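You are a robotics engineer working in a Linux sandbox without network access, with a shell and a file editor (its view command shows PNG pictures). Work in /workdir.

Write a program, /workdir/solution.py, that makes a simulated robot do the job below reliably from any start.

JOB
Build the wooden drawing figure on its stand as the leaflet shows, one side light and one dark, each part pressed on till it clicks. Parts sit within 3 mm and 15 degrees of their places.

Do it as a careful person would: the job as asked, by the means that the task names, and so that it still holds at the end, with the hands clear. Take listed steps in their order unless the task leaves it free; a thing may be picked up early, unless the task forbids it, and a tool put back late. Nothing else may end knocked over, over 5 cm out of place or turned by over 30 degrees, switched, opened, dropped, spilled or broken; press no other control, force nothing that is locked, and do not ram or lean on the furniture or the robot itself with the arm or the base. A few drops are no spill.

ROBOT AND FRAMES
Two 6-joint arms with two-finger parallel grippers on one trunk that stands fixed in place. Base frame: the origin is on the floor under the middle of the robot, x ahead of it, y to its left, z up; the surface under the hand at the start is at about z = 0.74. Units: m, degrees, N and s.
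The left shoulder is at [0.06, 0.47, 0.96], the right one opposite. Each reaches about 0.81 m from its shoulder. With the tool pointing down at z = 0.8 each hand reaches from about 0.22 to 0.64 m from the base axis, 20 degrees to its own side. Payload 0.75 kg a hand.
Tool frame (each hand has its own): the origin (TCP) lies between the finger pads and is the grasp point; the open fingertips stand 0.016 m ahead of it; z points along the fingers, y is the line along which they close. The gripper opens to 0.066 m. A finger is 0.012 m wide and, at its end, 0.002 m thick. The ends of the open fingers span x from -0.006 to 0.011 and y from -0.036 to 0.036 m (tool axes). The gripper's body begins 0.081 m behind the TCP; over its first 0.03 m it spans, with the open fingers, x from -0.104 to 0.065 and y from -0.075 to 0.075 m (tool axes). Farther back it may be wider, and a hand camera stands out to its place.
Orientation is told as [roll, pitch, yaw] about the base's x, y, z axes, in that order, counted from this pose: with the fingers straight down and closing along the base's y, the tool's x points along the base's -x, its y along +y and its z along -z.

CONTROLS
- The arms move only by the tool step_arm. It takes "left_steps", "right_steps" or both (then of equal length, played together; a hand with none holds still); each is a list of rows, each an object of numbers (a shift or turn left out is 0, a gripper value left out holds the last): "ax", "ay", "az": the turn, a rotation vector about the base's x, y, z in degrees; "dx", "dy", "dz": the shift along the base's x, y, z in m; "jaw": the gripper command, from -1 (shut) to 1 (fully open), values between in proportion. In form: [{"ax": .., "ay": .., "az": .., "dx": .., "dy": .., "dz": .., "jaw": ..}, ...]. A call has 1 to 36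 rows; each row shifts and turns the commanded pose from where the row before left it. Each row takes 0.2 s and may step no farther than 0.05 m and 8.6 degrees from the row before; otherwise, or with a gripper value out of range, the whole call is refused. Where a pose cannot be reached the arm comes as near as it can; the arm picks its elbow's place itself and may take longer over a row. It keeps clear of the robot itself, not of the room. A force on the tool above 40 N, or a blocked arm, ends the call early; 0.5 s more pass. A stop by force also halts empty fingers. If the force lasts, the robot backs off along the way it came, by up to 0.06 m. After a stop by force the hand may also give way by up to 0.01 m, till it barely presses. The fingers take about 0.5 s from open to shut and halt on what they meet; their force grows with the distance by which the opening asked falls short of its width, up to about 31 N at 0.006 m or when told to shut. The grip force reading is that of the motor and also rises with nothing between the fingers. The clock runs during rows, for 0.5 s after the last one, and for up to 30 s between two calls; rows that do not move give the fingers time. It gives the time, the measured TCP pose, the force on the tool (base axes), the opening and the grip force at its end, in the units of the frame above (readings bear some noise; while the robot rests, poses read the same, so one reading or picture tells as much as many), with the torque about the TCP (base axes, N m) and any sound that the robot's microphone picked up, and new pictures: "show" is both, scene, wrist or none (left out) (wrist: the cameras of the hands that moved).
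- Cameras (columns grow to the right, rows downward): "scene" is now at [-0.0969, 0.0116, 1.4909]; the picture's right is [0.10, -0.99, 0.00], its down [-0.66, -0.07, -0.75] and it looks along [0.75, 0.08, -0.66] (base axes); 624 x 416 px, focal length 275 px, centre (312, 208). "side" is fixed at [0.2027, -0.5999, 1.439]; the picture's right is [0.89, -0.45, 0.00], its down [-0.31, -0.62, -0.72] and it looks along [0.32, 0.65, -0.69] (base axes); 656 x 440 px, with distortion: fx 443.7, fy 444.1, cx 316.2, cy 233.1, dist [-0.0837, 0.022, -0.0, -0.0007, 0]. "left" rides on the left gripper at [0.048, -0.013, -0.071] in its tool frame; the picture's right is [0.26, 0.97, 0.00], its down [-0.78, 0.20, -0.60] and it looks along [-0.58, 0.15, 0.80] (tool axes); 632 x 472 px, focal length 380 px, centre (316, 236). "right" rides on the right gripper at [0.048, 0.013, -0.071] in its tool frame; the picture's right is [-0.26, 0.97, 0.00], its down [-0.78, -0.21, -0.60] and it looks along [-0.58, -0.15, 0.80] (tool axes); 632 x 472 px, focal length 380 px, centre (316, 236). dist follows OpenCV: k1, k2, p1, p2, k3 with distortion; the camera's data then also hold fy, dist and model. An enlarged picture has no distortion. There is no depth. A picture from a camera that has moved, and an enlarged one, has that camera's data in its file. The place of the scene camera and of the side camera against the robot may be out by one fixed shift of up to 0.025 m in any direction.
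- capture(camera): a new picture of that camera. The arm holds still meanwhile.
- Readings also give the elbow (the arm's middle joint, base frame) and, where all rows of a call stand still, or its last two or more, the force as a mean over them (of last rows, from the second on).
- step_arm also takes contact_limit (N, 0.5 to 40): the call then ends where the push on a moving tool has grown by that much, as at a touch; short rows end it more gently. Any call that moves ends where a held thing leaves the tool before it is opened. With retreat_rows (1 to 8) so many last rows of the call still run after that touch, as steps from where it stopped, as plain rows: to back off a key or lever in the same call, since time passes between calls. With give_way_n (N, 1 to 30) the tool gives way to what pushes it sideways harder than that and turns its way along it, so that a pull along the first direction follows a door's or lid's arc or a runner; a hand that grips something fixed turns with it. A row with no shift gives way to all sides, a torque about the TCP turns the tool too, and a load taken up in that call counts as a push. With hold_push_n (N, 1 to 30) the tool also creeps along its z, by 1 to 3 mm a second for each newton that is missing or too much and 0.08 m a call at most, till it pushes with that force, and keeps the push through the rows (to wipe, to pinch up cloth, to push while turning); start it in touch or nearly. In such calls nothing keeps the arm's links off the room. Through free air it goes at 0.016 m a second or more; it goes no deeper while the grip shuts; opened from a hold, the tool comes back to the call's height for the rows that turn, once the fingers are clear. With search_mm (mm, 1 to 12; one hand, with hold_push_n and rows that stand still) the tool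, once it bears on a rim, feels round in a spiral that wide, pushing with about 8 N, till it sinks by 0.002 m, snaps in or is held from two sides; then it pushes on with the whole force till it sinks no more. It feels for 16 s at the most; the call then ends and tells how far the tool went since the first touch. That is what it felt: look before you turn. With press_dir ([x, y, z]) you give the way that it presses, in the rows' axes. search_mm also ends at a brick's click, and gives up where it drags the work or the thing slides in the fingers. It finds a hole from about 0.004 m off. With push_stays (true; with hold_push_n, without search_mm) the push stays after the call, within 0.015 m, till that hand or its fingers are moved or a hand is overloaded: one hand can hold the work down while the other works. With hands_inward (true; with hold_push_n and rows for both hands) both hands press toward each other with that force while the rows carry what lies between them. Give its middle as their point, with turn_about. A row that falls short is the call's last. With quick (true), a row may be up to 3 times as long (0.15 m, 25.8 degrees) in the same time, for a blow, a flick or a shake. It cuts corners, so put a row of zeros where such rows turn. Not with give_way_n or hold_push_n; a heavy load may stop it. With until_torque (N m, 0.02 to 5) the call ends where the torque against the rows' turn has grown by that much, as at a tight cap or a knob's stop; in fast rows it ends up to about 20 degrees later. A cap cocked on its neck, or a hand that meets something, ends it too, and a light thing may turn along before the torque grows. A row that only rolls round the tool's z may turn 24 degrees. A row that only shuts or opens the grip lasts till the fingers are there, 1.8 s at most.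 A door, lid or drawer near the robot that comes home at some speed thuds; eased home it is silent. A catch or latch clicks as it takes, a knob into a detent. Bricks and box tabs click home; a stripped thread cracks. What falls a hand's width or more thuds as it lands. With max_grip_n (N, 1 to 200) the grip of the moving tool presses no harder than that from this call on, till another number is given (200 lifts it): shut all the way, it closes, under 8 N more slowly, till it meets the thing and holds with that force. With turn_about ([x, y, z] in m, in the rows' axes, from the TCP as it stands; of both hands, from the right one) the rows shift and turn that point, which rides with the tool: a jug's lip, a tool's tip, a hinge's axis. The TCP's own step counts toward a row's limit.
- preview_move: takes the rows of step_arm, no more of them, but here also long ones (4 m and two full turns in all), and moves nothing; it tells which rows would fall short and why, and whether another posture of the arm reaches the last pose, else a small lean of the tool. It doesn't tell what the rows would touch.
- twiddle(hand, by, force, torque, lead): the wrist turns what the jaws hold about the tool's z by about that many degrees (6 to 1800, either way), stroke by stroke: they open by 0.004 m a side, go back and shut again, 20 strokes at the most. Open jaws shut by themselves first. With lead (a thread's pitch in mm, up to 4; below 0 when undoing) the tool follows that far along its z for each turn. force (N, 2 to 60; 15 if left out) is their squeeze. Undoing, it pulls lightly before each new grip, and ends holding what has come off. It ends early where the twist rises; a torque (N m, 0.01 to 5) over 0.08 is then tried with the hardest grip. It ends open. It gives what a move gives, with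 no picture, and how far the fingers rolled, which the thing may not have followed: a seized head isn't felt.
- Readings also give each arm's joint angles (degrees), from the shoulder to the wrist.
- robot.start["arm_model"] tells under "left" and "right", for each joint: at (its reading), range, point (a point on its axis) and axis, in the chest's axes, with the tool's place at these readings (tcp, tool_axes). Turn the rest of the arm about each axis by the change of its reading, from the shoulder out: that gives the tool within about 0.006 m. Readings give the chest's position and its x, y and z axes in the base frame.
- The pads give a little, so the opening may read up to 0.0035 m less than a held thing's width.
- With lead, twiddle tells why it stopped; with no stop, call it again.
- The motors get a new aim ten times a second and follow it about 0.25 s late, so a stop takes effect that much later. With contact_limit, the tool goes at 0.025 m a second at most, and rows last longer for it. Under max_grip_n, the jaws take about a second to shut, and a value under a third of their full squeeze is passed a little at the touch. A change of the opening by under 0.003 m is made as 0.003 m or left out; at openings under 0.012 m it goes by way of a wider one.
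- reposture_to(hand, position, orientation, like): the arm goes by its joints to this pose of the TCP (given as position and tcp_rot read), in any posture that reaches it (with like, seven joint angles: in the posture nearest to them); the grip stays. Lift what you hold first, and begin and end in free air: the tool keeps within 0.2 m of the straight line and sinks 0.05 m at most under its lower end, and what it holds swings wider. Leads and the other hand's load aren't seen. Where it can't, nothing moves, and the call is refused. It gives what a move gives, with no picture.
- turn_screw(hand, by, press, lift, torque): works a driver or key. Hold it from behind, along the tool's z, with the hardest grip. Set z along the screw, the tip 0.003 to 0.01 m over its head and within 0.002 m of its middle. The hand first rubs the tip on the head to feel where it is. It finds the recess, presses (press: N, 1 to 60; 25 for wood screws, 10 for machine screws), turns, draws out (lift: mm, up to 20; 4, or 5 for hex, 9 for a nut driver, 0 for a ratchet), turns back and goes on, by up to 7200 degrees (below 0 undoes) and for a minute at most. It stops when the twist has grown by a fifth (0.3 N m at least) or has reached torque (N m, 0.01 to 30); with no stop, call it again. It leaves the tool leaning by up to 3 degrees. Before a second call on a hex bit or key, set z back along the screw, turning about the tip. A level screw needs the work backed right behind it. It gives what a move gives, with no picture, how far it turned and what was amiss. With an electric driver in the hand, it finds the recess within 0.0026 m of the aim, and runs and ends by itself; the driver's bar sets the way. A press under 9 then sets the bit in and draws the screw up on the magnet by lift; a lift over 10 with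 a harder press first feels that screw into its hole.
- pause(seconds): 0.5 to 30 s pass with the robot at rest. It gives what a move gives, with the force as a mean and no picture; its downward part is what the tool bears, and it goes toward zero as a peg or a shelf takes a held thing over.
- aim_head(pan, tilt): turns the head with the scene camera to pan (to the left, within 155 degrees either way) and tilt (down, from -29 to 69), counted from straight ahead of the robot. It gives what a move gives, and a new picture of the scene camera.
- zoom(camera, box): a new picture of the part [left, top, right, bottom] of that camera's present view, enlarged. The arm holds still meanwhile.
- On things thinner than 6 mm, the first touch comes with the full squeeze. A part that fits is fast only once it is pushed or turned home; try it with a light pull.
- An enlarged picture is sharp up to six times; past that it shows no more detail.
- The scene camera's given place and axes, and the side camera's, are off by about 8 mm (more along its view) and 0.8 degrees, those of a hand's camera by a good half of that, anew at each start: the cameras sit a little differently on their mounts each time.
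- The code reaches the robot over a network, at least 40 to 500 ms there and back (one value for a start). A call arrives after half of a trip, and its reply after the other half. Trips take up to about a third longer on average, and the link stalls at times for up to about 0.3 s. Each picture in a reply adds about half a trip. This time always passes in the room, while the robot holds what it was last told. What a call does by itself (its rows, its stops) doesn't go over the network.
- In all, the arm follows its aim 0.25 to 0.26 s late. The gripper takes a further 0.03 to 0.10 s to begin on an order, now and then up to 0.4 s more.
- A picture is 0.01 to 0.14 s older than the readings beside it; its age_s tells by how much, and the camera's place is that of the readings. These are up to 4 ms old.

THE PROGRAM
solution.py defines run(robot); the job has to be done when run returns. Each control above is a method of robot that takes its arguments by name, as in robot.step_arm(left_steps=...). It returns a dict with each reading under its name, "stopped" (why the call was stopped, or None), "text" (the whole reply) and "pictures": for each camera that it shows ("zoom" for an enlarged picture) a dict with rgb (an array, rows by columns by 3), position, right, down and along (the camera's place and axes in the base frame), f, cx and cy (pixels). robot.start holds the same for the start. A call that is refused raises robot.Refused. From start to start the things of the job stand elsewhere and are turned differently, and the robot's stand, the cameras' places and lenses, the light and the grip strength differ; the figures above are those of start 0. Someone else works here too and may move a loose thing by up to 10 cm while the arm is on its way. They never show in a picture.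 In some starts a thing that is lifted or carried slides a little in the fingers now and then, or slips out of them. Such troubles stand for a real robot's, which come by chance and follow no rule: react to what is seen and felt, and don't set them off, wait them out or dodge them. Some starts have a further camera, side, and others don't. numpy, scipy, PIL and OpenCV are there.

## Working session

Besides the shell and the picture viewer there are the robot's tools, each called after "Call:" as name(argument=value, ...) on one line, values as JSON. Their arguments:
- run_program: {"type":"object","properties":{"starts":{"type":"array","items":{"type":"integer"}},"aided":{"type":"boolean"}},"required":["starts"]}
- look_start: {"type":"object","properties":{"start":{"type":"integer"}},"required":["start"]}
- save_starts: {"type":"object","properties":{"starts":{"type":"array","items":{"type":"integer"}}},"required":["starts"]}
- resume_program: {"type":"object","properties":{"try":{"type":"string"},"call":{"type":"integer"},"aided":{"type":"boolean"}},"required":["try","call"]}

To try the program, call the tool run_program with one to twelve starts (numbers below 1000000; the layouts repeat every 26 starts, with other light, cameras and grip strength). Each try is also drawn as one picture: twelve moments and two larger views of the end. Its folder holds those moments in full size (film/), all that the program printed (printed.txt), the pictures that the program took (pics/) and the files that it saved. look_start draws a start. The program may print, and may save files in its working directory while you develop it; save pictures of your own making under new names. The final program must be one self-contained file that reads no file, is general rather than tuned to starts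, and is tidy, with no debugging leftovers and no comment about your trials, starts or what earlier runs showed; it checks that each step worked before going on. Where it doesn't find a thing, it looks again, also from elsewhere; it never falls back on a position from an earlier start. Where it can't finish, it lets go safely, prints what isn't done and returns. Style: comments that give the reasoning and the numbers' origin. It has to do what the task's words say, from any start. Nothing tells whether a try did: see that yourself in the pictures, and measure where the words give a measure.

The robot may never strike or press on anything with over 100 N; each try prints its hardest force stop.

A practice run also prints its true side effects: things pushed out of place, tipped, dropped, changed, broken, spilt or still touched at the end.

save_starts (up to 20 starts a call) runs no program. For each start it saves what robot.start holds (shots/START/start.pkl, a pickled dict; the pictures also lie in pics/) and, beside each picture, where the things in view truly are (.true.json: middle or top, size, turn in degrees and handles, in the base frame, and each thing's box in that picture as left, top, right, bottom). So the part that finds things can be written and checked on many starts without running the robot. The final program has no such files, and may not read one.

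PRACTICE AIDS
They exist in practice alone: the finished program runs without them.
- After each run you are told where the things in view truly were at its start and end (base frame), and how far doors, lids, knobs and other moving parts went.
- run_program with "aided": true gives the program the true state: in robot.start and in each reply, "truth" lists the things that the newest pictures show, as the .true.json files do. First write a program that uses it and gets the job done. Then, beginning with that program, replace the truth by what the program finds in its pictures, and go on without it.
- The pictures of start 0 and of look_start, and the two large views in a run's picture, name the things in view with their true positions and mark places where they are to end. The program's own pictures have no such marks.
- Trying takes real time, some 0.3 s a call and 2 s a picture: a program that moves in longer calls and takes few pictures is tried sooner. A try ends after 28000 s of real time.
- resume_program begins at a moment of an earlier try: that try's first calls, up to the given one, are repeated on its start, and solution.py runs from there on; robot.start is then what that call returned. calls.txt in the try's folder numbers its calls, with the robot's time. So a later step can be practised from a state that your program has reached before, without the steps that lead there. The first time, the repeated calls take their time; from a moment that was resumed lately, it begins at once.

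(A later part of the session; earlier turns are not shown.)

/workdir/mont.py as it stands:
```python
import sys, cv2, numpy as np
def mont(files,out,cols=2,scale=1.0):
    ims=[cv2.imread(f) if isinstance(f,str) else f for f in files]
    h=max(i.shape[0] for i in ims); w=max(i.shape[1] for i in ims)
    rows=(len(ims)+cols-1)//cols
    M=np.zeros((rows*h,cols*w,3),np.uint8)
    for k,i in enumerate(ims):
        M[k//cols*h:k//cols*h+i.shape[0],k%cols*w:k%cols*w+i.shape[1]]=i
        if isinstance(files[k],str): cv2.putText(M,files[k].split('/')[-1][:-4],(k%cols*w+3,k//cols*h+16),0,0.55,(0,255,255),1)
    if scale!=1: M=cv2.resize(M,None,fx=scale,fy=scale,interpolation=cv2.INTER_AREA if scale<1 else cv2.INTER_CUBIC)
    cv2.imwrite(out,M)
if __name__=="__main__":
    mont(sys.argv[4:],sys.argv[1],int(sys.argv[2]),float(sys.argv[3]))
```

```bash
cd /workdir && cat src/f_plan.py
```

```text
# ---------------------------------------------------------------------------
# Choosing grips and ways
# ---------------------------------------------------------------------------

# Where each kind can be held: a point between the pads (mm), the bearings about its axis from which the
# hand may come (0: from +y, closing across x), and how poor a hold that is for pressing it on.
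HOLDS = {
    "foot": [((0, -10, 8.5), (90, 270), 0.5), ((0, -12, 8.5), (0, 180), 0)],
    "shin": [((0, 0, 30), (0,), 0), ((0, 0, 42), (0,), 1), ((0, 0, 20), (0,), 0.5)],
    "thigh": [((0, 0, 32), (0,), 0), ((0, 0, 46), (0,), 1), ((0, 0, 22), (0,), 0.5)],
    "upper arm": [((0, 0, 26), (0,), 0), ((0, 0, 36), (0,), 0.7)],
    "forearm": [((0, 0, 21), (0,), 0), ((0, 0, 28), (0,), 0.7)],
    "hand": [((0, 0, 22), (0, 90), 0)],
    "head": [((0, 0, 29), (0,), 0)],
    "hips": [((0, 0, 13), (0, 90), 0)],
    "chest": [((0, 0, 28), (0, 180), 0), ((0, 0, 22), (0, 180), 0.5), ((0, 0, 50), (90, 270), 1)],
    "stand": [((0, 0, 140), range(0, 360, 15), 0)],
}
# How far the hand may lean from square to the part's axis, over its pin.
LEANS = (-46, -40, -28, -15, 0, 10, 20, 28, 34, 40, 46, 60, 75, 90)
# The fingers come down this much wider than the part.
CLEARANCE = 13 * MM

Grips = collections.namedtuple("Grips", "poses widths costs rough")
# One carry: the part's pose before and after it, the tool's pose on the part, and the part's width there.
Step = collections.namedtuple("Step", "cost arm start goal grip width rough final")


@functools.cache
def skin(name, spacing):
    """Points all over a thing's surface."""
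    out = []
    for piece in SHAPES[name]:
        axes = [np.linspace(low, high, int((high - low) / spacing) + 2) for low, high in zip(piece.points.min(0), piece.points.max(0))]
        grid = np.stack(np.meshgrid(*axes), -1).reshape(-1, 3)
        heights = grid @ piece.planes[:, :3].T + piece.planes[:, 3]
        shell = np.abs(heights.max(1)) < 0.6 * spacing
        out.append((grid - piece.planes[heights.argmax(1), :3] * heights.max(1, keepdims=True))[shell])
    return np.vstack(out)


def symmetries(name):
    """The turns that leave a part looking the same."""
    kind = kind_of(name)
    step = 10 if kind in ROUND else 180 if kind in ("hips", "hand") else 360
    return np.array([rz(a * DEG) for a in range(0, 360, step)])


def overlap_of(name):
    """How far the fingertips reach past the point held. On a foot they have to stay above its sole."""
    return (4 if "foot" in name else 9) * MM


def grip_on(name, at, lean, flip):
    """The tool's pose on a part and the part's width there, or None if the hand doesn't fit.

    In the frame at, the fingers close along x and come from +y, leaning toward +z. Flip turns the hand over.
    """
    z, half, inner = np.array(FINGER)[[4, 2, 0]].T * MM
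    along = -np.array([0, np.cos(lean * DEG), np.sin(lean * DEG)])
    T = at @ frame(along, np.cross((-1 if flip else 1, 0, 0), along)) @ shift(-PADS * MM, 0, overlap_of(name) - z[-1])
    local = apply(inv(T), skin(name, 2 * MM))
    between = local[(local[:, 2] < z[-1]) & (np.abs(local[:, 0] - PADS * MM) < np.interp(local[:, 2], z, half))]
    left, right = ((side * between[:, 1] - np.interp(between[:, 2], z, inner)).max() for side in (1, -1))
    if left + right < STROKE - 3 * MM and min(piece.outside(local[::5]).min() for piece in HAND_BODY) > 10 * MM:
        return T @ shift(0, (left - right) / 2, 0), left + right
    return None


@functools.cache
def good_grips(name):
    """The grips that hold a part squarely, with their costs for pressing it on."""
    out = []
    for point, bearings, cost in HOLDS[kind_of(name)]:
        for bearing, lean, flip in itertools.product(bearings, LEANS, (False, True)):
            # A hand that leans little leaves the joint in view; unflipped, its own camera sees the joint too.
            pressing = cost + ((lean - 20) / 30) ** 2 + 0.5 * flip if lean > -20 else np.inf
            if name == "stand":
                pressing = ((lean - 70) / 30) ** 2 if lean > 20 else np.inf
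            if grip := grip_on(name, shift(*np.multiply(point, MM)) @ rz(bearing * DEG), lean, flip):
                out.append((*grip, pressing, False))
    return out


def rough_grips(thing):
    """Grips from all around on a part as it lies. They only serve to fetch it from where no good one reaches."""
    point = apply(thing.T, np.multiply(HOLDS[kind_of(thing.name)][0][0], MM))
    found = [grip_on(thing.name, inv(thing.T) @ shift(*point) @ rz(yaw * DEG) @ rx(np.pi / 2), lean, flip)
             for yaw in range(0, 360, 15) for lean, flip in ((0, False), (28, False), (40, False), (40, True), (46, True), (53, True))]
    return [(*grip, np.inf, True) for grip in found if grip]


BODY_POINTS = np.vstack([piece.points for piece in HAND_BODY])


def on_robot(arm, T):
    """Whether the hand is where the robot won't let it go: at its own base or by the arm's column."""
    points = np.vstack([BODY_POINTS[::2] * (1, 0, 1), np.multiply([(0, -25, 16), (0, 25, 16), (0, -75, -85), (0, 75, -85)], MM)])
    x, y, z = np.moveaxis(points @ np.swapaxes(T[..., :3, :3], -1, -2) + (T[..., None, :3, 3] - arm.shoulder), -1, 0)
    return ((x < 0.14) & (z < -0.118) | (x < 0.172) & (z < -0.18) | (np.hypot(x, y) < np.where(z < -0.07, 0.18, 0.13))).any(-1)


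def strain(arm, T):
    """The cost of postures: none in the middle of the joints' ranges, endless beyond them."""
    q = arm.joints(T)
    spare = np.minimum(q - RANGES[:, 0], RANGES[:, 1] - q) / (np.array([10, 10, 30, 20, 20, 20]) * DEG)
    cost = 3 * (np.clip(1 - spare, 0, 1) ** 2).sum(-1)
    fair = ~np.isnan(cost)
    fair[fair] = ~on_robot(arm, T[fair])
    return np.where(fair, cost, np.inf)


def lowest(T, points):
    return (T[..., 2, :3] @ points.T).min(-1) + T[..., 2, 3]


class Obstacles:
    """What an arm has to keep clear of, as clouds of points, and the table."""

    def __init__(self, board, things, clutter):
        self.board, self.things = board, list(things)
        pins = apply(board.T, [(u * MM, v * MM, z * MM) for u, v in BOARD_PINS for z in (2, 5, 8)])
        self.fine = np.vstack([pins] + [apply(thing.T, skin(thing.name, 3 * MM)) for thing in self.things])
        self.coarse = np.vstack([pins, clutter] + [apply(thing.T, skin(thing.name, 8 * MM)) for thing in self.things])

    def tips(self, T, opening):
        """How far the fingertips are above the floor, with the board counted 3 mm wider."""
        corners = np.zeros(np.shape(opening) + (4, 3)) + [((PADS + x) * MM, 0, FINGER[0][0] * MM) for x in (-5.5, 5.5) * 2]
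        corners[..., 1] = np.multiply.outer(np.add(opening, 2 * MM) / 2, (1, 1, -1, -1))
        corners = corners @ np.swapaxes(T[..., :3, :3], -1, -2) + T[..., None, :3, 3]
        return (corners[..., 2] - np.where(self.board.inside(corners) > -3 * MM, FLOOR, TABLE)).min(-1)

    def backed_off(self, T, opening):
        """Poses drawn back along the fingers till the tips clear the floor, and by how much."""
        back = np.clip((0.5 * MM - self.tips(T, opening)) / np.maximum(-T[..., 2, 2], 0.05), 0, None)
        T = T.copy()
        T[..., :3, 3] -= T[..., :3, 2] * back[..., None]
        return T, back

    def finger_room(self, T, opening):
        near = self.fine[np.abs(self.fine - T[:3, 3]).max(1) < 0.1]
        local = apply(inv(T), np.vstack([near, T[:3, 3] + 1]))
        return min(piece.outside(local).min() for piece in fingers(round(opening, 3)))

    def body_room(self, arm, T, more=()):
        """The least room around hand and forearm (and more pieces in the tool's frame) at one pose."""
        local = apply(inv(T), self.coarse)
        local = np.vstack([local[np.abs(local + (0.02, 0, 0.09)).max(1) < 0.2], np.ones(3)])
        pieces = [*HAND_BODY, *more]
        room = min(piece.outside(local).min() for piece in pieces)
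        room = min(room, min(lowest(T, piece.points) for piece in pieces) - FLOOR)
        elbow, wrist, _ = arm.links(arm.joints(T, anyhow=True))
        high = self.coarse[self.coarse[:, 2] > min(wrist[2], elbow[2]) - 0.08] - wrist
        share = np.clip(high @ (elbow - wrist) / FORE ** 2, 0, 1)
        return min(room, np.linalg.norm(high - share[:, None] * (elbow - wrist), axis=1).min(initial=1) - 0.04)

    def crowding(self, arm, poses, opening):
        """The cost of how near the hand comes to things along these poses.

        Fingertips are placed to a millimetre or two and may brush a loose part. The hand's body may be
        6 mm from where it is thought to be.
        """
        body = min(self.body_room(arm, T) for T in poses)
        if body < 6 * MM:
            return np.inf
        finger = min(self.finger_room(T, opening) for T in poses)
        if finger < -2 * MM:
            return np.inf
        return (max(0, 4 * MM - finger) / (2 * MM)) ** 2 + (max(0, 20 * MM - body) / (7 * MM)) ** 2

    def reaching(self, arm, T, opening):
        """The cost of the room on the way in to a grip."""
        return self.crowding(arm, [T, T @ shift(0, 0, -0.02), hover(T, 0.04), lookout(T)], opening)

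    def free_spots(self, thing, keep_off):
        """A few spots on either side where a part has most room on a flat floor, with their costs."""
        x, y = np.meshgrid(np.arange(0.30, 0.54, 0.015), np.arange(-0.40, 0.41, 0.015))
        spots = np.column_stack([x.ravel(), y.ravel(), np.zeros(x.size)])
        spots[:, 2] = self.board.floor(spots)
        size = np.linalg.norm(thing.points - thing.middle, axis=1).max()
        room = KDTree(self.coarse[self.coarse[:, 2] < FLOOR + 0.1, :2]).query(spots[:, :2])[0]
        room = np.minimum(room, np.abs(self.board.inside(spots)) + 0.01) - size
        costs = (np.where(room > 3 * MM, (1 - ramp(room, 0, 0.035)) ** 2 * 3, np.inf)
                 + ((spots[:, 0] - 0.41) / 0.1) ** 2 + ((np.abs(spots[:, 1]) - 0.2) / 0.12) ** 2
                 + 20 * ramp(np.linalg.norm((spots - keep_off)[:, :2], axis=1) - size, 0.15, 0.06))
        chosen = []
        for side in (1, 1, 1, -1, -1, -1):
            best = np.where(side * spots[:, 1] > 0, costs, np.inf).argmin()
            if np.isfinite(costs[best]):
                chosen.append((spots[best], costs[best]))
            costs = np.where(np.linalg.norm(spots - spots[best], axis=1) < 0.05, np.inf, costs)
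        return chosen

    def vantage(self, arm, point, ways, costs):
        """The hand's pose that shows a point best, with the camera at the end of one of these ways from it."""
        # The point is to show above the picture's middle, clear of the fingers.
        T = np.array([[frame(-way, np.cross(way, (0.6, 0.8, 0.01)), point + way) @ rz(roll * DEG) @ rx(-0.25)
                       for roll in range(0, 360, 15)] for way in ways]) @ inv(arm.camera)
        far = np.abs(arm.joints(T, anyhow=True) - arm.q) @ (0.3, 0.3, 0.3, 0.2, 0.2, 0.2)
        around = self.coarse[np.linalg.norm(self.coarse - point, axis=1) > 0.03] - point

        def extra(index):
            way = ways[index[0]]
            aside = np.linalg.norm(around - np.clip(around @ way / (way @ way), 0, 1)[:, None] * way, axis=1).min()
            room = self.body_room(arm, T[index], fingers(STROKE))
            return 10 * ramp(aside, 0.025, 0.005) + 5 * ramp(room, 0.06, 0.025) if room > 0.025 else np.inf
        index = cheapest(strain(arm, T) + far + np.asarray(costs)[:, None], extra)[1]
        return T[index] if index else None

    def route(self, arm, goal):
        """Joint angles that lead from the arm's posture to the goal's, clear of everything; None if none do."""
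        more = list(fingers(round(arm.opening, 3)))
        if arm.load:
            held = apply(arm.grip, arm.load.points) / MM
            more.append(Piece(held[ConvexHull(held).vertices], ""))
        ends = [arm.q, goal]
        rooms = [self.body_room(arm, arm.tool(q), more) for q in ends]
        spots = [arm.tool(q)[:3, 3] for q in ends]

        def clear(a, b):
            count = int(np.abs(b - a) @ (0.5, 0.5, 0.4, 0.2, 0.25, 0.12) / 0.02) + 2
            for T in arm.tool(np.linspace(a, b, count))[np.argsort(np.abs(np.arange(count) % 4 - 2), kind="stable")]:
                # 25 mm of room are wanted on the way; near its ends only what these have.
                need = min([0.025] + [room - MM + 0.15 * np.linalg.norm(T[:3, 3] - at) for room, at in zip(rooms, spots)])
                if self.body_room(arm, T, more) < need or on_robot(arm, T):
                    return False
            return True

        stops = [shift(0, 0, up) @ arm.tool(q) @ shift(0, 0, -back) for q in ends for up, back in ((0.06, 0), (0.04, 0.07), (0.14, 0.04))]
        random = np.random.default_rng(0)
        stops += [shift(x, y * arm.side, z) @ rz(-arm.side * a) @ ry(b)
                  for x, y, z, a, b in random.uniform((0.22, 0.1, 0.9, -0.3, 2.0), (0.5, 0.45, 1.2, 1.5, 3.1), (14, 5))]
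        nodes = np.array(ends + [q for q in arm.joints(np.array(stops)) if not np.isnan(q).any()])
        lengths = np.linalg.norm((nodes[:, None] - nodes) * (0.5, 0.5, 0.4, 0.15, 0.2, 0.08), axis=2) + 0.03
        checked = set()
        while True:
            before = dijkstra(lengths, indices=0, return_predecessors=True)[1]
            if before[1] < 0:
                return None
            chain = [1]
            while chain[0]:
                chain.insert(0, before[chain[0]])
            for a, b in zip(chain, chain[1:]):
                if (a, b) not in checked and not clear(nodes[a], nodes[b]):
                    lengths[a, b] = lengths[b, a] = 0
                    break
                checked.add((a, b))
            else:
                return list(nodes[chain[1:]])


def lookout(T, back=0.075):
    """A pose short of T from which the camera has T's spot in view and the fingers don't hide it."""
    return T @ shift(0.15 * back, 0, -back)


def hover(T, up=0.03, back=0.0):
    return shift(0, 0, up) @ T @ shift(0, 0, -back)


def table_poses(arm, name, places, grips, obstacles):
    """The tool's poses for each place and grip, their costs, and the openings on the way there."""
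    T = places[..., None, :, :] @ grips.poses
    opening = np.minimum(grips.widths + CLEARANCE, STROKE) + np.zeros(T.shape[:-2])
    down = -T[..., 2, 2]
    T, back = obstacles.backed_off(T, opening)
    # How far the tips still reach past the part's middle; a leaning fingertip does so with its corner.
    overlap = overlap_of(name) - back + 5.5 * MM * np.minimum(np.abs(T[..., 2, 0]) / np.maximum(down, 0.05), 1)
    cost = np.full(back.shape, np.inf)
    fair = (overlap > 1.5 * MM) & (down > 0.05) & (lowest(T, BODY_POINTS) > FLOOR + 6 * MM)
    skew = np.arcsin(np.clip(T[fair][:, 2, 1], -1, 1))
    cost[fair] = (strain(arm, T[fair]) + np.minimum(strain(arm, lookout(T[fair])), 20) + (skew / (12 * DEG)) ** 2
                  + (np.clip(5 * MM - overlap[fair], 0, None) / (2 * MM)) ** 2)
    return T, cost, opening


def cheapest(guesses, extra, limit=60):
    """Goes through options by their first costs, adding the extra cost of each, till none can be cheaper.

    Gives the best total and its index.
    """
    best = np.inf, None
    for flat in np.argsort(guesses, axis=None)[:limit]:
        index = np.unravel_index(flat, guesses.shape)
        if guesses[index] >= best[0] - 0.2:
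            break
        total = guesses[index] + extra(index)
        if total < best[0]:
            best = total, index
    return best


class Planner:
    """Plans how one part gets to one of its goals: at once, or by way of a spot where it is taken anew.

    The obstacles are those of now, and later those that there will be when it is taken anew.
    """

    def __init__(self, arms, thing, goals, obstacles, spent, later, rough):
        self.arms, self.thing, self.obstacles, self.later, self.spent = arms, thing, obstacles, later, spent
        self.name, self.turns = thing.name, symmetries(thing.name)
        # Of the poses that look alike, the one with y uppermost comes first, as it does among the rests.
        self.starts = max(thing.T @ self.turns, key=lambda T: T[2, 1]) @ self.turns
        lying = Thing(self.name, self.starts[0])
        self.grips = Grips(*map(np.array, zip(*good_grips(self.name), *(rough_grips(lying) if rough else []))))
        self.goals = (goals[:, None] @ self.turns).reshape(-1, 4, 4)
        self.takes, self.seats = {}, {}
        for arm in arms:
            T, cost, opening = table_poses(arm, self.name, self.starts, self.grips, obstacles)
            for side, failed in spent[self.name]:
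                # Grips like one that has failed cost more.
                cost = cost + 4 * (side == arm.name) * ramp(np.einsum("...ij,ij", T[..., :3, :3], failed[:3, :3]), 2.5, 3)
            self.takes[arm] = T, cost, opening
            T = self.goals[:, None] @ self.grips.poses
            cost = self.grips.costs + np.where(lowest(T, BODY_POINTS) < FLOOR + 6 * MM, np.inf, 0)
            fair = np.isfinite(cost)
            cost[fair] += strain(arm, T[fair]) + strain(arm, hover(T[fair], 0.03, 0.03)) + self.bearing_cost(arm, T[fair])
            self.seats[arm] = T, cost
        self.seat = functools.cache(self.seat)
        self.take = functools.cache(self.take)

    def bearing_cost(self, arm, T):
        """From its own side of the figure, a hand leaves the joint in view of the head and of the other hand."""
        if self.name == "stand":
            return 0
        side = ("light" in self.name) - ("dark" in self.name) or arm.side
        return 1.5 * (1 + side * unit(T[..., :2, 2])[..., 1]) + 2 * (side != arm.side)

    def seat(self, arm, k):
        """The cost of pressing the part on with this grip, and the goal for it."""
        T, cost = self.seats[arm]
        opening = min(self.grips.widths[k] + 5 * MM, STROKE)
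        total, index = cheapest(cost[:, k], lambda i: self.later.crowding(arm, [T[i[0], k], hover(T[i[0], k])], opening), 12)
        return total, self.goals[index[0]] if index else None

    def take(self, arm, j, k):
        T, _, opening = self.takes[arm]
        return self.obstacles.reaching(arm, T[j, k], opening[j, k])

    def step(self, cost, arm, j, k, goal, final):
        return Step(cost, arm, self.starts[j], goal, self.grips.poses[k], self.grips.widths[k], self.grips.rough[k], final)

    def direct(self):
        """The best step that takes the part straight to its goal, or None."""
        steps = []
        for arm in self.arms:
            least = self.seats[arm][1].min(0)

            def extra(index):
                seat = self.seat(arm, index[1])[0] - least[index[1]]
                return seat if np.isinf(seat) else seat + self.take(arm, *index)
            total, index = cheapest(self.takes[arm][1] + least, extra, 150)
            if index:
                steps.append(self.step(total, arm, *index, self.seat(arm, index[1])[1], True))
        return min(steps, key=lambda step: step.cost, default=None)

    def by_way_of(self, places, costs):
        """The best step that puts the part down at one of these places, or None.

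        Places from which it can't go straight on cost about as much as two more carries.
        """
        places = places[:, None] @ (self.turns[:1] if kind_of(self.name) in ROUND else self.turns)
        there = {arm: table_poses(arm, self.name, places, self.grips, self.obstacles) for arm in self.arms}
        ahead = np.stack([there[arm][1] + [self.seat(arm, k)[0] if np.isfinite(cost).any() else np.inf
                                           for k, cost in enumerate(np.moveaxis(there[arm][1], 2, 0))] for arm in self.arms], 1)
        least = np.minimum(ahead.min((1, 2, 3)), 25)

        @functools.cache
        def go_on(p):
            def extra(index):
                T, _, opening = there[self.arms[index[0]]]
                return self.later.reaching(self.arms[index[0]], T[p][index[1:]], opening[p][index[1:]])
            return min(cheapest(ahead[p], extra, 8)[0], 25) - least[p]

        # A rough hold may leave the part anyhow between the fingers, so it is only put down as it lay.
        rough = self.grips.rough * np.where(places[..., 2, :3] @ self.starts[0, 2, :3] < 0.8, 1000, 4)[..., None]
        steps = []
        for arm in self.arms:
            cost, (put, put_cost, opening) = self.takes[arm][1], there[arm]
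            usable = np.isfinite(put_cost).any((0, 1))
            first, best = np.full(cost.shape[1], np.inf), {}
            for flat in np.argsort(np.where(usable, cost, np.inf), axis=None)[:200]:
                j, k = np.unravel_index(flat, cost.shape)
                if usable[k] and np.isfinite(cost[j, k]) and k not in best and np.isfinite(self.take(arm, j, k)):
                    first[k], best[k] = cost[j, k] + self.take(arm, j, k), j

            def extra(index):
                return go_on(index[0]) + self.obstacles.reaching(arm, put[index], opening[index])
            total, index = cheapest(first + put_cost + rough + (costs + least)[:, None, None], extra, 200)
            if index:
                p, j, k = index
                steps.append(self.step(total, arm, best[k], k, places[p, j], False))
        return min(steps, key=lambda step: step.cost, default=None)
```

```bash
cd /workdir && cat src/g_cell.py src/h_job.py src/z_debug.py
```

```text
# ---------------------------------------------------------------------------
# Seeing and moving among the things
# ---------------------------------------------------------------------------

class Setback(Exception):
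    """A step didn't work; the message says what was seen or felt."""


def log(*words):
    pass


class Cell:
    """The robot and what it knows of the table.

    Things are kept in one frame, that of the scene camera's survey. Each hand picture tells anew where
    that hand is in it, so that the arms' own errors drop out.
    """

    def __init__(self, robot):
        self.robot = robot
        self.arms = [Arm(robot, "left"), Arm(robot, "right")]
        self.things, self.built, self.strays = {}, [], []
        self.board, self.clutter = None, np.zeros((0, 3))
        self.scene, self.scene_fix = None, np.eye(4)
        self.spent, self.placed, self.moved = collections.defaultdict(list), False, set()

    @property
    def figure(self):
        return [self.things[name] for name in ["stand"] + self.built if name in self.things]

    @property
    def loose(self):
        return [thing for thing in self.things.values() if thing not in self.figure]

    def obstacles(self, *but):
        return Obstacles(self.board, [thing for thing in self.figure + self.loose + self.strays if thing not in but], self.clutter)

    def home(self, arm):
        """A pose that leaves the whole table in the scene camera's view and the other arm free."""
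        return shift(*arm.shoulder + (0.17, 0.04 * arm.side, 0.1)) @ ry(np.pi)

    def travel(self, arm, T, pace=1.0):
        """Takes a hand to T through free air, after the other one has gone home."""
        for other in self.arms:
            if other is not arm:
                self.park(other)
        self.go(arm, T, pace)

    def park(self, arm):
        if gap(arm.where(), self.home(arm))[0] > 0.05:
            self.go(arm, self.home(arm))

    def go(self, arm, T, pace=1.0):
        route = self.obstacles().route(arm, arm.joints(T, anyhow=True))
        if route is None:
            raise Setback(f"the {arm.name} arm has no clear way")
        path, before = [], arm.q
        for q in route:
            q = arm.joints(arm.reading(arm.tool(q)), anyhow=True)
            # A row at rest keeps the trailing arm from cutting the corner.
            path += [q + arm.lag(q, np.sign(q - before))] * 2
            before = q
        self.checked(arm.drive(path, pace))

    def checked(self, reply):
        if reply["stopped"]:
            raise Setback(f"a move was stopped: {reply['stopped']}")

    def calibrate(self, arm, picture):
        """Finds where a hand's camera sits from the fingertips in its picture. Tells whether these showed."""
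        view = View(picture)
        view.T = arm.mount.copy()
        tips = Thing("fingertips", np.eye(4), fingers(round(arm.opening, 4), 4))
        fit([view], [tips], [Slack([view], view.T, (3, 3, 5), 0.3)], (9, 7, 5, 4, 3, 2, 1, 0.7))
        log("calibrated", arm.name, tips.score, (view.T[:3, 3] - arm.mount[:3, 3]) / MM)
        if tips.score > 0.35:
            arm.camera = view.T
        return tips.score > 0.35

    def scene_view(self, box):
        view = View(self.robot.zoom(camera="scene", box=[float(edge) for edge in box])["pictures"]["zoom"])
        view.T = self.scene_fix @ view.T
        return view

    def scene_zoom(self, point, times=6):
        """An enlarged scene picture around a point."""
        size = self.scene.size / times
        corner = np.clip(self.scene.project(apply(inv(self.scene_fix), point))[0] - size / 2, 0, self.scene.size - size)
        return self.scene_view([*corner, *corner + size])

    def scene_tiles(self):
        """Enlarged scene pictures that cover the table, at about 1.5 pixels a millimetre."""
        size, views = self.scene.size / 5.2, []
        x, y = np.meshgrid(*(np.linspace(low, high, 30) for low, high in AREA + [[0.02, -0.02], [0.04, -0.04]]))
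        pixels = self.scene.project(np.column_stack([x.ravel(), y.ravel(), np.full(x.size, FLOOR)]))[0]

        def corners(values, span, limit):
            low, high = max(values.min(), 0), min(values.max(), limit)
            return np.clip(np.linspace(low, high - span, int(np.ceil((high - low) / span / 0.97))), 0, limit - span)

        for top in corners(pixels[:, 1], size[1], self.scene.size[1]):
            band = pixels[(pixels[:, 1] >= top) & (pixels[:, 1] <= top + size[1])]
            views += [self.scene_view([left, top, left + size[0], top + size[1]])
                      for left in corners(band[:, 0], size[0], self.scene.size[0])]
        return views

    def begin(self):
        """Measures the cameras, finds board and parts, and brings the survey's frame onto the arms'."""
        firsts = [(arm, arm.T, self.robot.start["pictures"][arm.name]) for arm in self.arms]
        for arm, T, picture in firsts:
            self.calibrate(arm, picture)
            arm.anchor(arm.joints(self.home(arm)))
        self.scene = View(self.robot.aim_head(pan=0, tilt=50)["pictures"]["scene"])
        views = self.scene_tiles()
        self.board = TopView(views).find_board()
        if self.board is None:
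            raise Setback("the kit's board is not in sight")
        before = views[0].T
        level(views, self.board)
        self.scene_fix = views[0].T @ inv(before)
        self.take_stock(TopView(views))
        offsets = []
        for arm, T, picture in firsts:
            if len(self.look(arm, 0.06, picture, 20)[1]) > 2:
                offsets.append(arm.off * (1, 1, 0))
            log("registered", arm.name, arm.off / MM, rotvec(arm.askew) / DEG)
            arm.note_pose(arm.tool(arm.aim))
        if offsets:
            back = shift(*-np.mean(offsets, axis=0))
            for thing in [self.board, *self.things.values(), *self.strays]:
                thing.T = back @ thing.T
            self.clutter, self.scene_fix = apply(back, self.clutter), back @ self.scene_fix
            for arm in self.arms:
                arm.off = apply(back, arm.off)

    def take_stock(self, top):
        """Keeps the loose things that are still where they were, and seeks the others."""
        known = self.figure if self.built else []
        found = top.find([name for name in SHAPES if name not in [thing.name for thing in known]], self.board, known)
        self.things = {**{thing.name: thing for thing in known}, **found}
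        self.clutter = top.clutter(self.board, self.things.values())
        log("stock", {n: round(t.merit, 2) for n, t in found.items()})

    def survey(self):
        for arm in self.arms:
            self.park(arm)
        self.take_stock(TopView(self.scene_tiles()))

    def hand_view(self, arm, picture=None):
        """A picture from a hand, and that hand as a thing, both where the hand is believed to be."""
        view = View(picture or self.robot.capture(camera=arm.name)["pictures"][arm.name])
        arm.note_pose(view.T @ inv(arm.mount))
        hand = Thing("hand", arm.where(), fingers(round(arm.opening, 3)))
        view.T = hand.T @ arm.camera
        return view, hand

    def look(self, arm, reach, picture=None, slack=5.0):
        """Finds a hand's place, and that of the things near it, from its picture.

        Gives the top view's makings (view and hand) and the things that showed where they were expected.
        """
        view, hand = self.hand_view(arm, picture)
        screens = [hand] + ([Thing(arm.load.name, hand.T @ arm.grip)] if arm.load else [])
        things = [thing for thing in self.things.values() if view.holds(view.project(thing.centre)[0], -20)
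                  and 0.03 < view.project(thing.centre)[1] < view.T[2, 3] - TABLE + 0.25]
        before = [thing.T for thing in things]
        if reach:
            change = shift(*-search(view, things, [], reach))
            for member in [view, *screens]:
                member.T = change @ member.T
        figure = [thing for thing in things if thing in self.figure]
        slacks = [Slack([view, *screens], hand.T, slack, 2.0)] + [lying_slack(t, 2.5, 5) for t in things if t not in figure]
        if figure:
            slacks.append(Slack(self.figure, self.figure[0].T, (2, 2, 1), (1, 1, 2)))
        fit([view], things + [self.board], slacks, (6, 4, 3, 2, 1.5, 1) if reach else (3, 2, 1.5, 1), screens)
        shown = [thing for thing in things if thing.score > 0.45]
        for thing, T in zip(things, before):
            if thing not in shown and thing not in figure:
                thing.T = T
        if shown:
            arm.seen_at(hand.T)
        log("look", arm.name, view, things + [self.board], screens, arm.off / MM, rotvec(arm.askew) / DEG)
        return (view, hand), shown


# ---------------------------------------------------------------------------
# What to carry where
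# ---------------------------------------------------------------------------

# The stand's turn: toes toward the robot, the light side at the left arm.
FACING = rz(-np.pi / 2)
# What one more carry costs, against the costs of grips.
CARRY = 6


class Foreman(Cell):
    """Chooses the next carry."""

    site = None

    def choose_site(self):
        """Where the stand is to be: on a flat floor, between the arms, with few parts to clear away."""
        stand = self.things["stand"]
        spots = np.array([(x, y, 0) for x in np.arange(0.36, 0.53, 0.01) for y in np.arange(-0.1, 0.11, 0.01)] + [stand.T[:3, 3]])
        spots[:, 2] = self.board.floor(spots)
        pins = KDTree(apply(self.board.T, [(u * MM, v * MM, 0) for u, v in BOARD_PINS])).query(spots)[0]
        inside = self.board.inside(spots)
        costs = ((spots[:, 0] - 0.43) / 0.04) ** 2 + (spots[:, 1] / 0.04) ** 2
        for thing in self.loose:
            costs += CARRY * (self.distance(thing, spots) < 0.063)
        fair = np.where((pins > 0.065) & ((inside > 0.05) | (inside < -0.068)), costs, np.inf)[:-1]
        askew = gap(stand.T, FACING)[1]
        if askew < 15 * DEG and stand.T[2, 2] > np.cos(3 * DEG) and inside[-1] > 0.04 and costs[-1] < fair.min() + CARRY:
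            return stand.T
        return shift(*spots[fair.argmin()]) @ FACING

    def distance(self, thing, spots):
        return KDTree(apply(thing.T, skin(thing.name, 8 * MM))[:, :2]).query(spots[..., :2])[0]

    def planner(self, name, ahead=False, rough=False):
        """The planner for a part. Ahead: with the figure as it will be at that part's turn."""
        thing, coming = self.things[name], ORDER[len(self.built):ORDER.index(name)] if name in ORDER else []
        now = later = self.obstacles(thing)
        stand = self.things["stand"].T if self.placed else self.site
        if coming or not self.placed and name != "stand":
            things = [other for other in now.things if other.name not in ["stand", *coming]]
            later = Obstacles(self.board, things + [Thing(n, stand @ seat_of(n)) for n in ["stand", *coming]], self.clutter)
        return Planner(self.arms, thing, (stand @ seat_of(name))[None], later if ahead else now, self.spent, later, rough)

    def detour(self, name):
        """The best step that puts a thing down somewhere better."""
        plan, kind = self.planner(name, rough=name != "stand"), kind_of(name)
        if name == "stand":
            spots, ways, yaws = [(self.site[:3, 3], 0)], [np.eye(4)], range(0, 360, 30)
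        else:
            # Slim parts would topple if they were stood up.
            spots = plan.obstacles.free_spots(plan.thing, self.site[:3, 3])
            ways, yaws = RESTS[name][:None if kind in ("foot", "hips", "chest") else -1], range(0, 360, 30)
        options = [(shift(*spot) @ rz(yaw * DEG) @ way, cost + (2 if kind == "chest" and way[2, 2] > 0.9 else 0))
                   for spot, cost in spots for way in ways for yaw in yaws]
        return plan.by_way_of(*map(np.array, zip(*options))) if options else None

    def next_step(self, name):
        """The next carry toward getting a thing to its place: which thing, and how."""
        if name == "stand":
            for thing in self.loose:
                if self.distance(thing, self.site[:3, 3]) < 0.063 and (step := self.detour(thing.name)):
                    return thing.name, step
        step = self.planner(name).direct()
        if step and step.cost < 2 * CARRY:
            return name, step
        options = [(step.cost, name, step)] if step else []
        if step := self.detour(name):
            options.append((step.cost + CARRY, name, step))
        if min([option[0] for option in options], default=np.inf) > 25:
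            options += self.clearings(name)
        if not options:
            raise Setback(f"no hand can take the {name}")
        return min(options, key=lambda option: option[0])[1:]

    def clearings(self, name):
        """Carries that take another part out of this one's way, with the cost of the whole."""
        thing, options = self.things[name], []
        goal = apply(self.site @ seat_of(name), thing.middle)
        near = {other.name: min(np.linalg.norm(other.centre - at) for at in (thing.centre, goal))
                for other in self.loose if other is not thing}
        for other in sorted((other for other in near if near[other] < 0.16), key=near.get)[:5]:
            kept = self.things.pop(other)
            step = self.planner(name).direct()
            rest = step.cost if step else CARRY + step.cost if (step := self.detour(name)) else np.inf
            self.things[other] = kept
            if rest < 25 and (step := self.detour(other)):
                options.append((rest + CARRY + min(step.cost, 10), other, step))
                break
        return options

    def hemmed_in(self):
        """A loose part that the growing figure would put out of the hands' reach, if there is one."""
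        for thing in self.loose:
            if self.distance(thing, self.site[:3, 3]) < 0.16 and thing.name not in self.moved:
                step = self.planner(thing.name, ahead=True).direct()
                if step is None or step.cost > 2 * CARRY:
                    return thing.name
        return None
import pickle, time, sys, re
np.set_printoptions(precision=2, suppress=True, linewidth=200)
_N = [0]; _T0 = time.time(); _CALLS = [0]; _TRUTH = {}; _LOG = open('log.txt', 'w'); _RAW = open('raw.txt', 'w')
def _draw(v, things, screens=()):
    im = np.clip(v.rgb[:, :, ::-1], 0, 255).astype(np.uint8).copy()
    o = Outline(v, things, screens)
    if len(o.places):
        d, s = o.find(.0008)
        for p, a, b, sc in zip(o.pixels, d, s, o.scale):
            cv2.circle(im, tuple(np.round(p * 8).astype(int)), 7, (255, 255, 0) if b > .3 and abs(a) < max(.0005, 1 / sc) else (255, 0, 255), -1, cv2.LINE_AA, 3)
    return im
def _short(n): return ''.join(w[:2] for w in n.split()) if 'fore' not in n else n[:2] + 'fa'
def log(*words):
    out = []; words = list(words)
    while words:
        w = words.pop(0)
        if isinstance(w, View):
            things, screens = words.pop(0), words.pop(0); _N[0] += 1
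            im = _draw(w, things, screens); cv2.putText(im, '%d' % _N[0], (5, 30), 0, 1, (0, 255, 255), 2)
            cv2.imwrite('d%03d.jpg' % _N[0], im)
            pickle.dump((_CALLS[0], w.T, [(t.name, t.T) for t in things], [(t.name, t.T) for t in screens]), open('d%03d.pkl' % _N[0], 'wb'))
            out.append('d%03d' % _N[0] + ' ' + ' '.join('%s:%.2f' % (_short(t.name), t.score) for t in things if t.seen > 10))
        elif isinstance(w, (float, np.floating)): out.append('%.2f' % w)
        elif isinstance(w, np.ndarray): out.append('[' + ' '.join('%.1f' % x for x in w.ravel()) + ']')
        else: out.append(str(w))
    print('c%d %ds' % (_CALLS[0], time.time() - _T0), *out, file=_LOG, flush=True)
class Spy:
    def __init__(s, robot): s._r = robot; s.start = robot.start; s.Refused = robot.Refused
    def __getattr__(s, n):
        def f(**k):
            r = getattr(s._r, n)(**k); _CALLS[0] += 1
            for t in r.get('truth', []): _TRUTH[t['name']] = t
            print('#%d' % _CALLS[0], n, {a: ('%d rows' % len(b), np.round(np.sum([[w.get(x, 0) for x in ('dx', 'dy', 'dz')] for w in b], 0), 4).tolist(), b[-1].get('jaw')) if a.endswith('steps') else b for a, b in k.items()}, '\n' + r['text'], file=_RAW, flush=True)
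            extra = [l for l in r['text'].split('\n') if not re.match(r'(time_s|(left|right)_(position|tcp_rot|force|mean force|moment|mean moment|finger_gap|grasp_force|joint angles|elbow)|chest (position|axes)|head pan, tilt):', l)]
            if n in ('step_arm', 'reposture_to') and (r['stopped'] or extra): log('reply', n, r['stopped'], extra)
            return r
        return f
```

```bash
cd /workdir && cat t1.py e6.py e7.py dev.py; ls runs | tail -20; ls start0 start0/pics
```

```text
from dev import *
for s in map(int,sys.argv[1:]):
  c=cell(f'states/start{s}/state.pkl'); out=[]; t0=time.time(); n=0
  for name in ORDER:
    if name not in c.things: c.things[name]=Thing(name,shift(.4,.36 if 'light' in name else -.36+.05*len(c.things)%2*0,TABLE)@RESTS[name][0])
  c.site=c.choose_site(); c.placed=c.site is c.things['stand'].T
  def do(nm,st,tag=''):
    t=c.things[nm]; out.append('%s%s:%s%.0f%s'%(tag,''.join(w[:2] for w in nm.split()),st.arm.name[0],st.cost,'' if st.final else '>(%.2f,%.2f,%s%s)'%(*st.goal[:2,3],'u' if st.goal[2,2]>.9 else 'l','R' if st.rough else '')))
    t.T=st.goal
    if not st.final: c.moved.add(nm)
  for name in ([] if c.placed else ['stand'])+ORDER:
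    if name=='light shin':
        while (nm:=c.hemmed_in()):
            st=c.detour(nm); c.moved.add(nm)
            if st: do(nm,st,'H')
    for k in range(8):
        try: nm,st=c.next_step(name)
        except Setback as e: out.append('FAIL '+str(e)); c.things[name].T=c.site@seat_of(name); break
        do(nm,st)
        if st.final: break
    else: out.append('LOOP'); c.things[name].T=c.site@seat_of(name)
    if name=='stand': c.placed=True
    else: c.built.append(name)
  print(s,'%.0fs'%(time.time()-t0),c.site[:2,3],len(out),' '.join(out),flush=True)
def pick(c, step, thing):
    arm, name = step.arm, thing.name
    rel = inv(thing.T) @ step.take
    width = grips(name).widths[step.index]
    c.travel(arm, lookout(step.take))
    c.look(arm, 0.025)
    arm.jaws(min(width + CLEARANCE, STROKE))
    for back in (0.025, 0):
        p = Planner([arm], thing, c.things['stand'].T[None] @ seat_of(name), c.obstacles(thing), c.spent)
        T, cost, _ = p.takes[arm]
        j = np.argmin([gap(X, thing.T @ rel)[1] for X in T[:, step.index]]); goal = T[j, step.index]
        ok = arm.settle(arm.reading(goal @ shift(0, 0, -back)))
        c.look(arm, 0)
        log('settled', ok, 'miss', (inv(goal) @ arm.where())[:3, 3] / MM, rotvec(inv(goal) @ arm.where()) / DEG, 'tips', c.obstacles().tips(arm.where(), arm.opening) / MM, 'cost', cost[j, step.index])
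    r = arm.jaws(0); arm.step([{}] * 2)
    log('closed', arm.opening / MM, width / MM, r[arm.name + '_grasp_force'])
    arm.grip = inv(arm.where()) @ thing.T; arm.load = c.things.pop(name)
    arm.glide([hover(arm.T, 0.06)])
    view, hand = c.hand_view(arm)
    part = Thing(name, hand.T @ arm.grip)
    sl = Slack([part], hand.T @ shift(0, 0, 0.008), (3, 3, 3), (5, 10, 5))
    fit([view], [part], [sl], (5, 4, 3, 2, 1, 1), [hand])
    arm.grip = inv(hand.T) @ part.T
    log('held', view, [part], [hand], sl.used[:3] / MM, sl.used[3:] / DEG, arm.opening / MM)

def joint(c, arm, name, reach=0):
    view, hand = c.hand_view(arm)
    part = Thing(name, hand.T @ arm.grip); fig = c.figure
    if reach:
        ch = shift(*-search(view, fig, [], reach))
        for m in (view, hand, part): m.T = ch @ m.T
    sl = [Slack([view, hand, part], hand.T, 6, 2.5), Slack([part], hand.T @ shift(0, 0, 0.008), (1.5, .7, 1.5), (2, 4, 2))]
    fit([view], fig + [part], sl, (5, 3, 2, 1.5, 1, .7), [hand])
    arm.seen_at(hand.T); arm.grip = inv(hand.T) @ part.T
    rel = inv(c.things['stand'].T @ seat_of(name)) @ part.T
    log('joint', view, fig + [part], [hand], 'rel', rel[:3, 3] / MM, rotvec(rel) / DEG, 'inhand', sl[1].used[:3] / MM, sl[1].used[3:] / DEG, 'off', arm.off / MM, rotvec(arm.askew) / DEG)
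    return rel

def tr(c, name):
    t, s = _TRUTH.get(name), _TRUTH.get('weighted figure stand')
    if t: log('truth', (np.array(t['centre']) - s['centre'] + [0, 0, .081]) / MM, t['yaw'], t['tilt'], 'stand', np.array(s['centre']) / MM, s['yaw'], s['tilt'])

def run(robot):
    c = Cell(Spy(robot)); c.begin()
    for name in ORDER:
        thing = c.things[name]; goal = c.things['stand'].T @ seat_of(name)
        p = Planner(c.arms, thing, goal[None], c.obstacles(thing), c.spent, Obstacles(c.board, c.figure, c.clutter)); step = p.direct()
        log(name, step and (step.cost, step.arm.name, step.index))
        if step is None: continue
        arm = step.arm; seat = p.seat(arm, step.index)[1]
        pick(c, step, thing)
        turns = symmetries(name); goal = min(goal @ turns, key=lambda G: gap(G @ inv(arm.grip), seat)[1])
        c.travel(arm, hover(goal @ inv(arm.grip), 0.04))
        joint(c, arm, name, 0.015)
        for up in (0.02, 0.012, 0.012):
            ok = arm.settle(arm.reading(hover(goal @ inv(arm.grip), up)), 0.7 * MM); joint(c, arm, name); tr(c, name)
        T0 = arm.T
        for d in (0.006, 0.012):
            arm.glide([hover(T0, -d)], 0.2); log('down', (arm.T[:3, 3] - T0[:3, 3]) / MM, arm.force); joint(c, arm, name)
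        way = arm.last[0]; q = arm.last[1]
        for f in (4, 8, 12, 16, 20, 25):
            arm.drive([q + arm.lag(q, way, f)], 0.2); log('push', f, (arm.T[:3, 3] - T0[:3, 3]) / MM, rotvec(arm.T @ inv(T0)) / DEG, arm.force, arm.opening / MM)
        joint(c, arm, name); tr(c, name)
        arm.drive([q + arm.lag(q, 0)], 0.3)
        arm.jaws(arm.opening + 0.008); arm.glide([arm.T @ shift(0, 0, -0.04)]); c.hand_view(arm); tr(c, name)
        break
def dump(c, name='state.pkl'):
    pickle.dump(dict(things={n: t.T for n, t in c.things.items()}, board=c.board.T, clutter=c.clutter, fix=c.scene_fix, built=c.built,
        arms={a.name: dict(camera=a.camera, off=a.off, askew=a.askew, aim=a.aim, q=a.q) for a in c.arms}), open(name, 'wb'))
def run(robot):
    c = Cell(Spy(robot)); c.begin(); dump(c)
    name = 'light shin'
    thing = c.things[name]; goal = c.things['stand'].T @ seat_of(name)
    p = Planner(c.arms, thing, goal[None], c.obstacles(thing), c.spent, Obstacles(c.board, c.figure, c.clutter)); step = p.direct()
    arm = step.arm
    log('aim', arm.aim / DEG, arm.q / DEG, c.obstacles().route(arm, arm.joints(lookout(step.take), anyhow=True)))
    c.travel(arm, lookout(step.take))
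    log('aim', arm.aim / DEG, arm.q / DEG)
import glob,json,pickle,os,sys,time
for _f in sorted(glob.glob('/workdir/src/[a-y]_*.py')): exec(compile(open(_f).read(),_f,'exec'))
from mont import mont
np.set_printoptions(precision=2,suppress=True,linewidth=200)
def load(f):
    p=json.load(open(f[:-4]+'.json')); p['rgb']=cv2.imread(f)[:,:,::-1].copy(); return p
def draw(v,things,screens=(),gain=1,k=1):
    im=cv2.resize(np.clip(v.rgb[:,:,::-1]*gain,0,255).astype(np.uint8),None,fx=k,fy=k)
    o=Outline(v,things,screens)
    if len(o.places):
        d,s=o.find(.0008)
        for p,a,b,sc in zip(o.pixels,d,s,o.scale): cv2.circle(im,tuple(np.round(((p+.5)*k-.5)*8).astype(int)),8,(255,255,0) if b>.3 and abs(a)<max(.0005,1/sc) else (255,0,255),-1,cv2.LINE_AA,3)
    return im
class Fake:
    def __init__(s,start): s.start=pickle.load(open(f'/workdir/shots/{start%26 if start%26<20 else 0}/start.pkl','rb'))
def cell(path):
    d=pickle.load(open(path,'rb')); s=int(path.split('start')[1].split('/')[0])
    c=Foreman(Fake(s)); c.things={n:Thing(n,T) for n,T in d['things'].items()}; c.clutter=d['clutter']; c.built=d['built']; c.scene_fix=d['fix']
    c.board=Board(d['board'])
    for a in c.arms:
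        for k,v in d['arms'][a.name].items(): setattr(a,k,v)
        a.T=a.tool(a.q)
    return c
004_start14
004_start16
004_start2
004_start5
004_start7
006_start4
007_start7
007_start8
008_start4
009_start13
009_start18
010_start4
011_start4
012_start1
012_start4
013_start1
014_start1
015_start1
016_start1
017_start1
start0:
pics

start0/pics:
000_left.json
000_left.png
000_right.json
000_right.png
000_scene.json
000_scene.png
000_side.json
000_side.png
```

View /workdir/start0/pics/000_side.png

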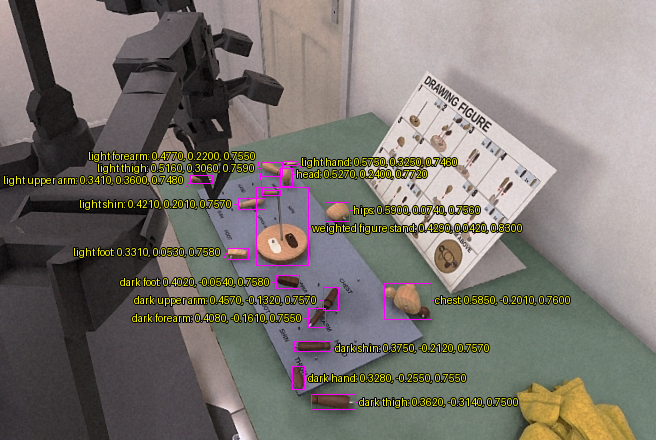

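```bash
cd /workdir && ls runs/011_start4 runs/017_start1 runs/012_start4; cat runs/012_start4/log.txt | cut -c1-260; sed -n 1,40p runs/012_start4/raw.txt | cut -c1-200
```

```text
runs/011_start4:
calls.txt
film
film.png
pics
printed.txt
solution.py

runs/012_start4:
calls.txt
d001.jpg
d001.pkl
d002.jpg
d002.pkl
d003.jpg
d003.pkl
d004.jpg
d004.pkl
d005.jpg
d005.pkl
d006.jpg
d006.pkl
d007.jpg
d007.pkl
d008.jpg
d008.pkl
d009.jpg
d009.pkl
d010.jpg
d010.pkl
d011.jpg
d011.pkl
d012.jpg
d012.pkl
d013.jpg
d013.pkl
film
film.png
pics
printed.txt
solution.py

runs/017_start1:
calls.txt
film
film.png
h1.png
log.txt
pics
printed.txt
raw.txt
solution.pycat: runs/012_start4/log.txt: No such file or directory
sed: can't read runs/012_start4/raw.txt: No such file or directory
```

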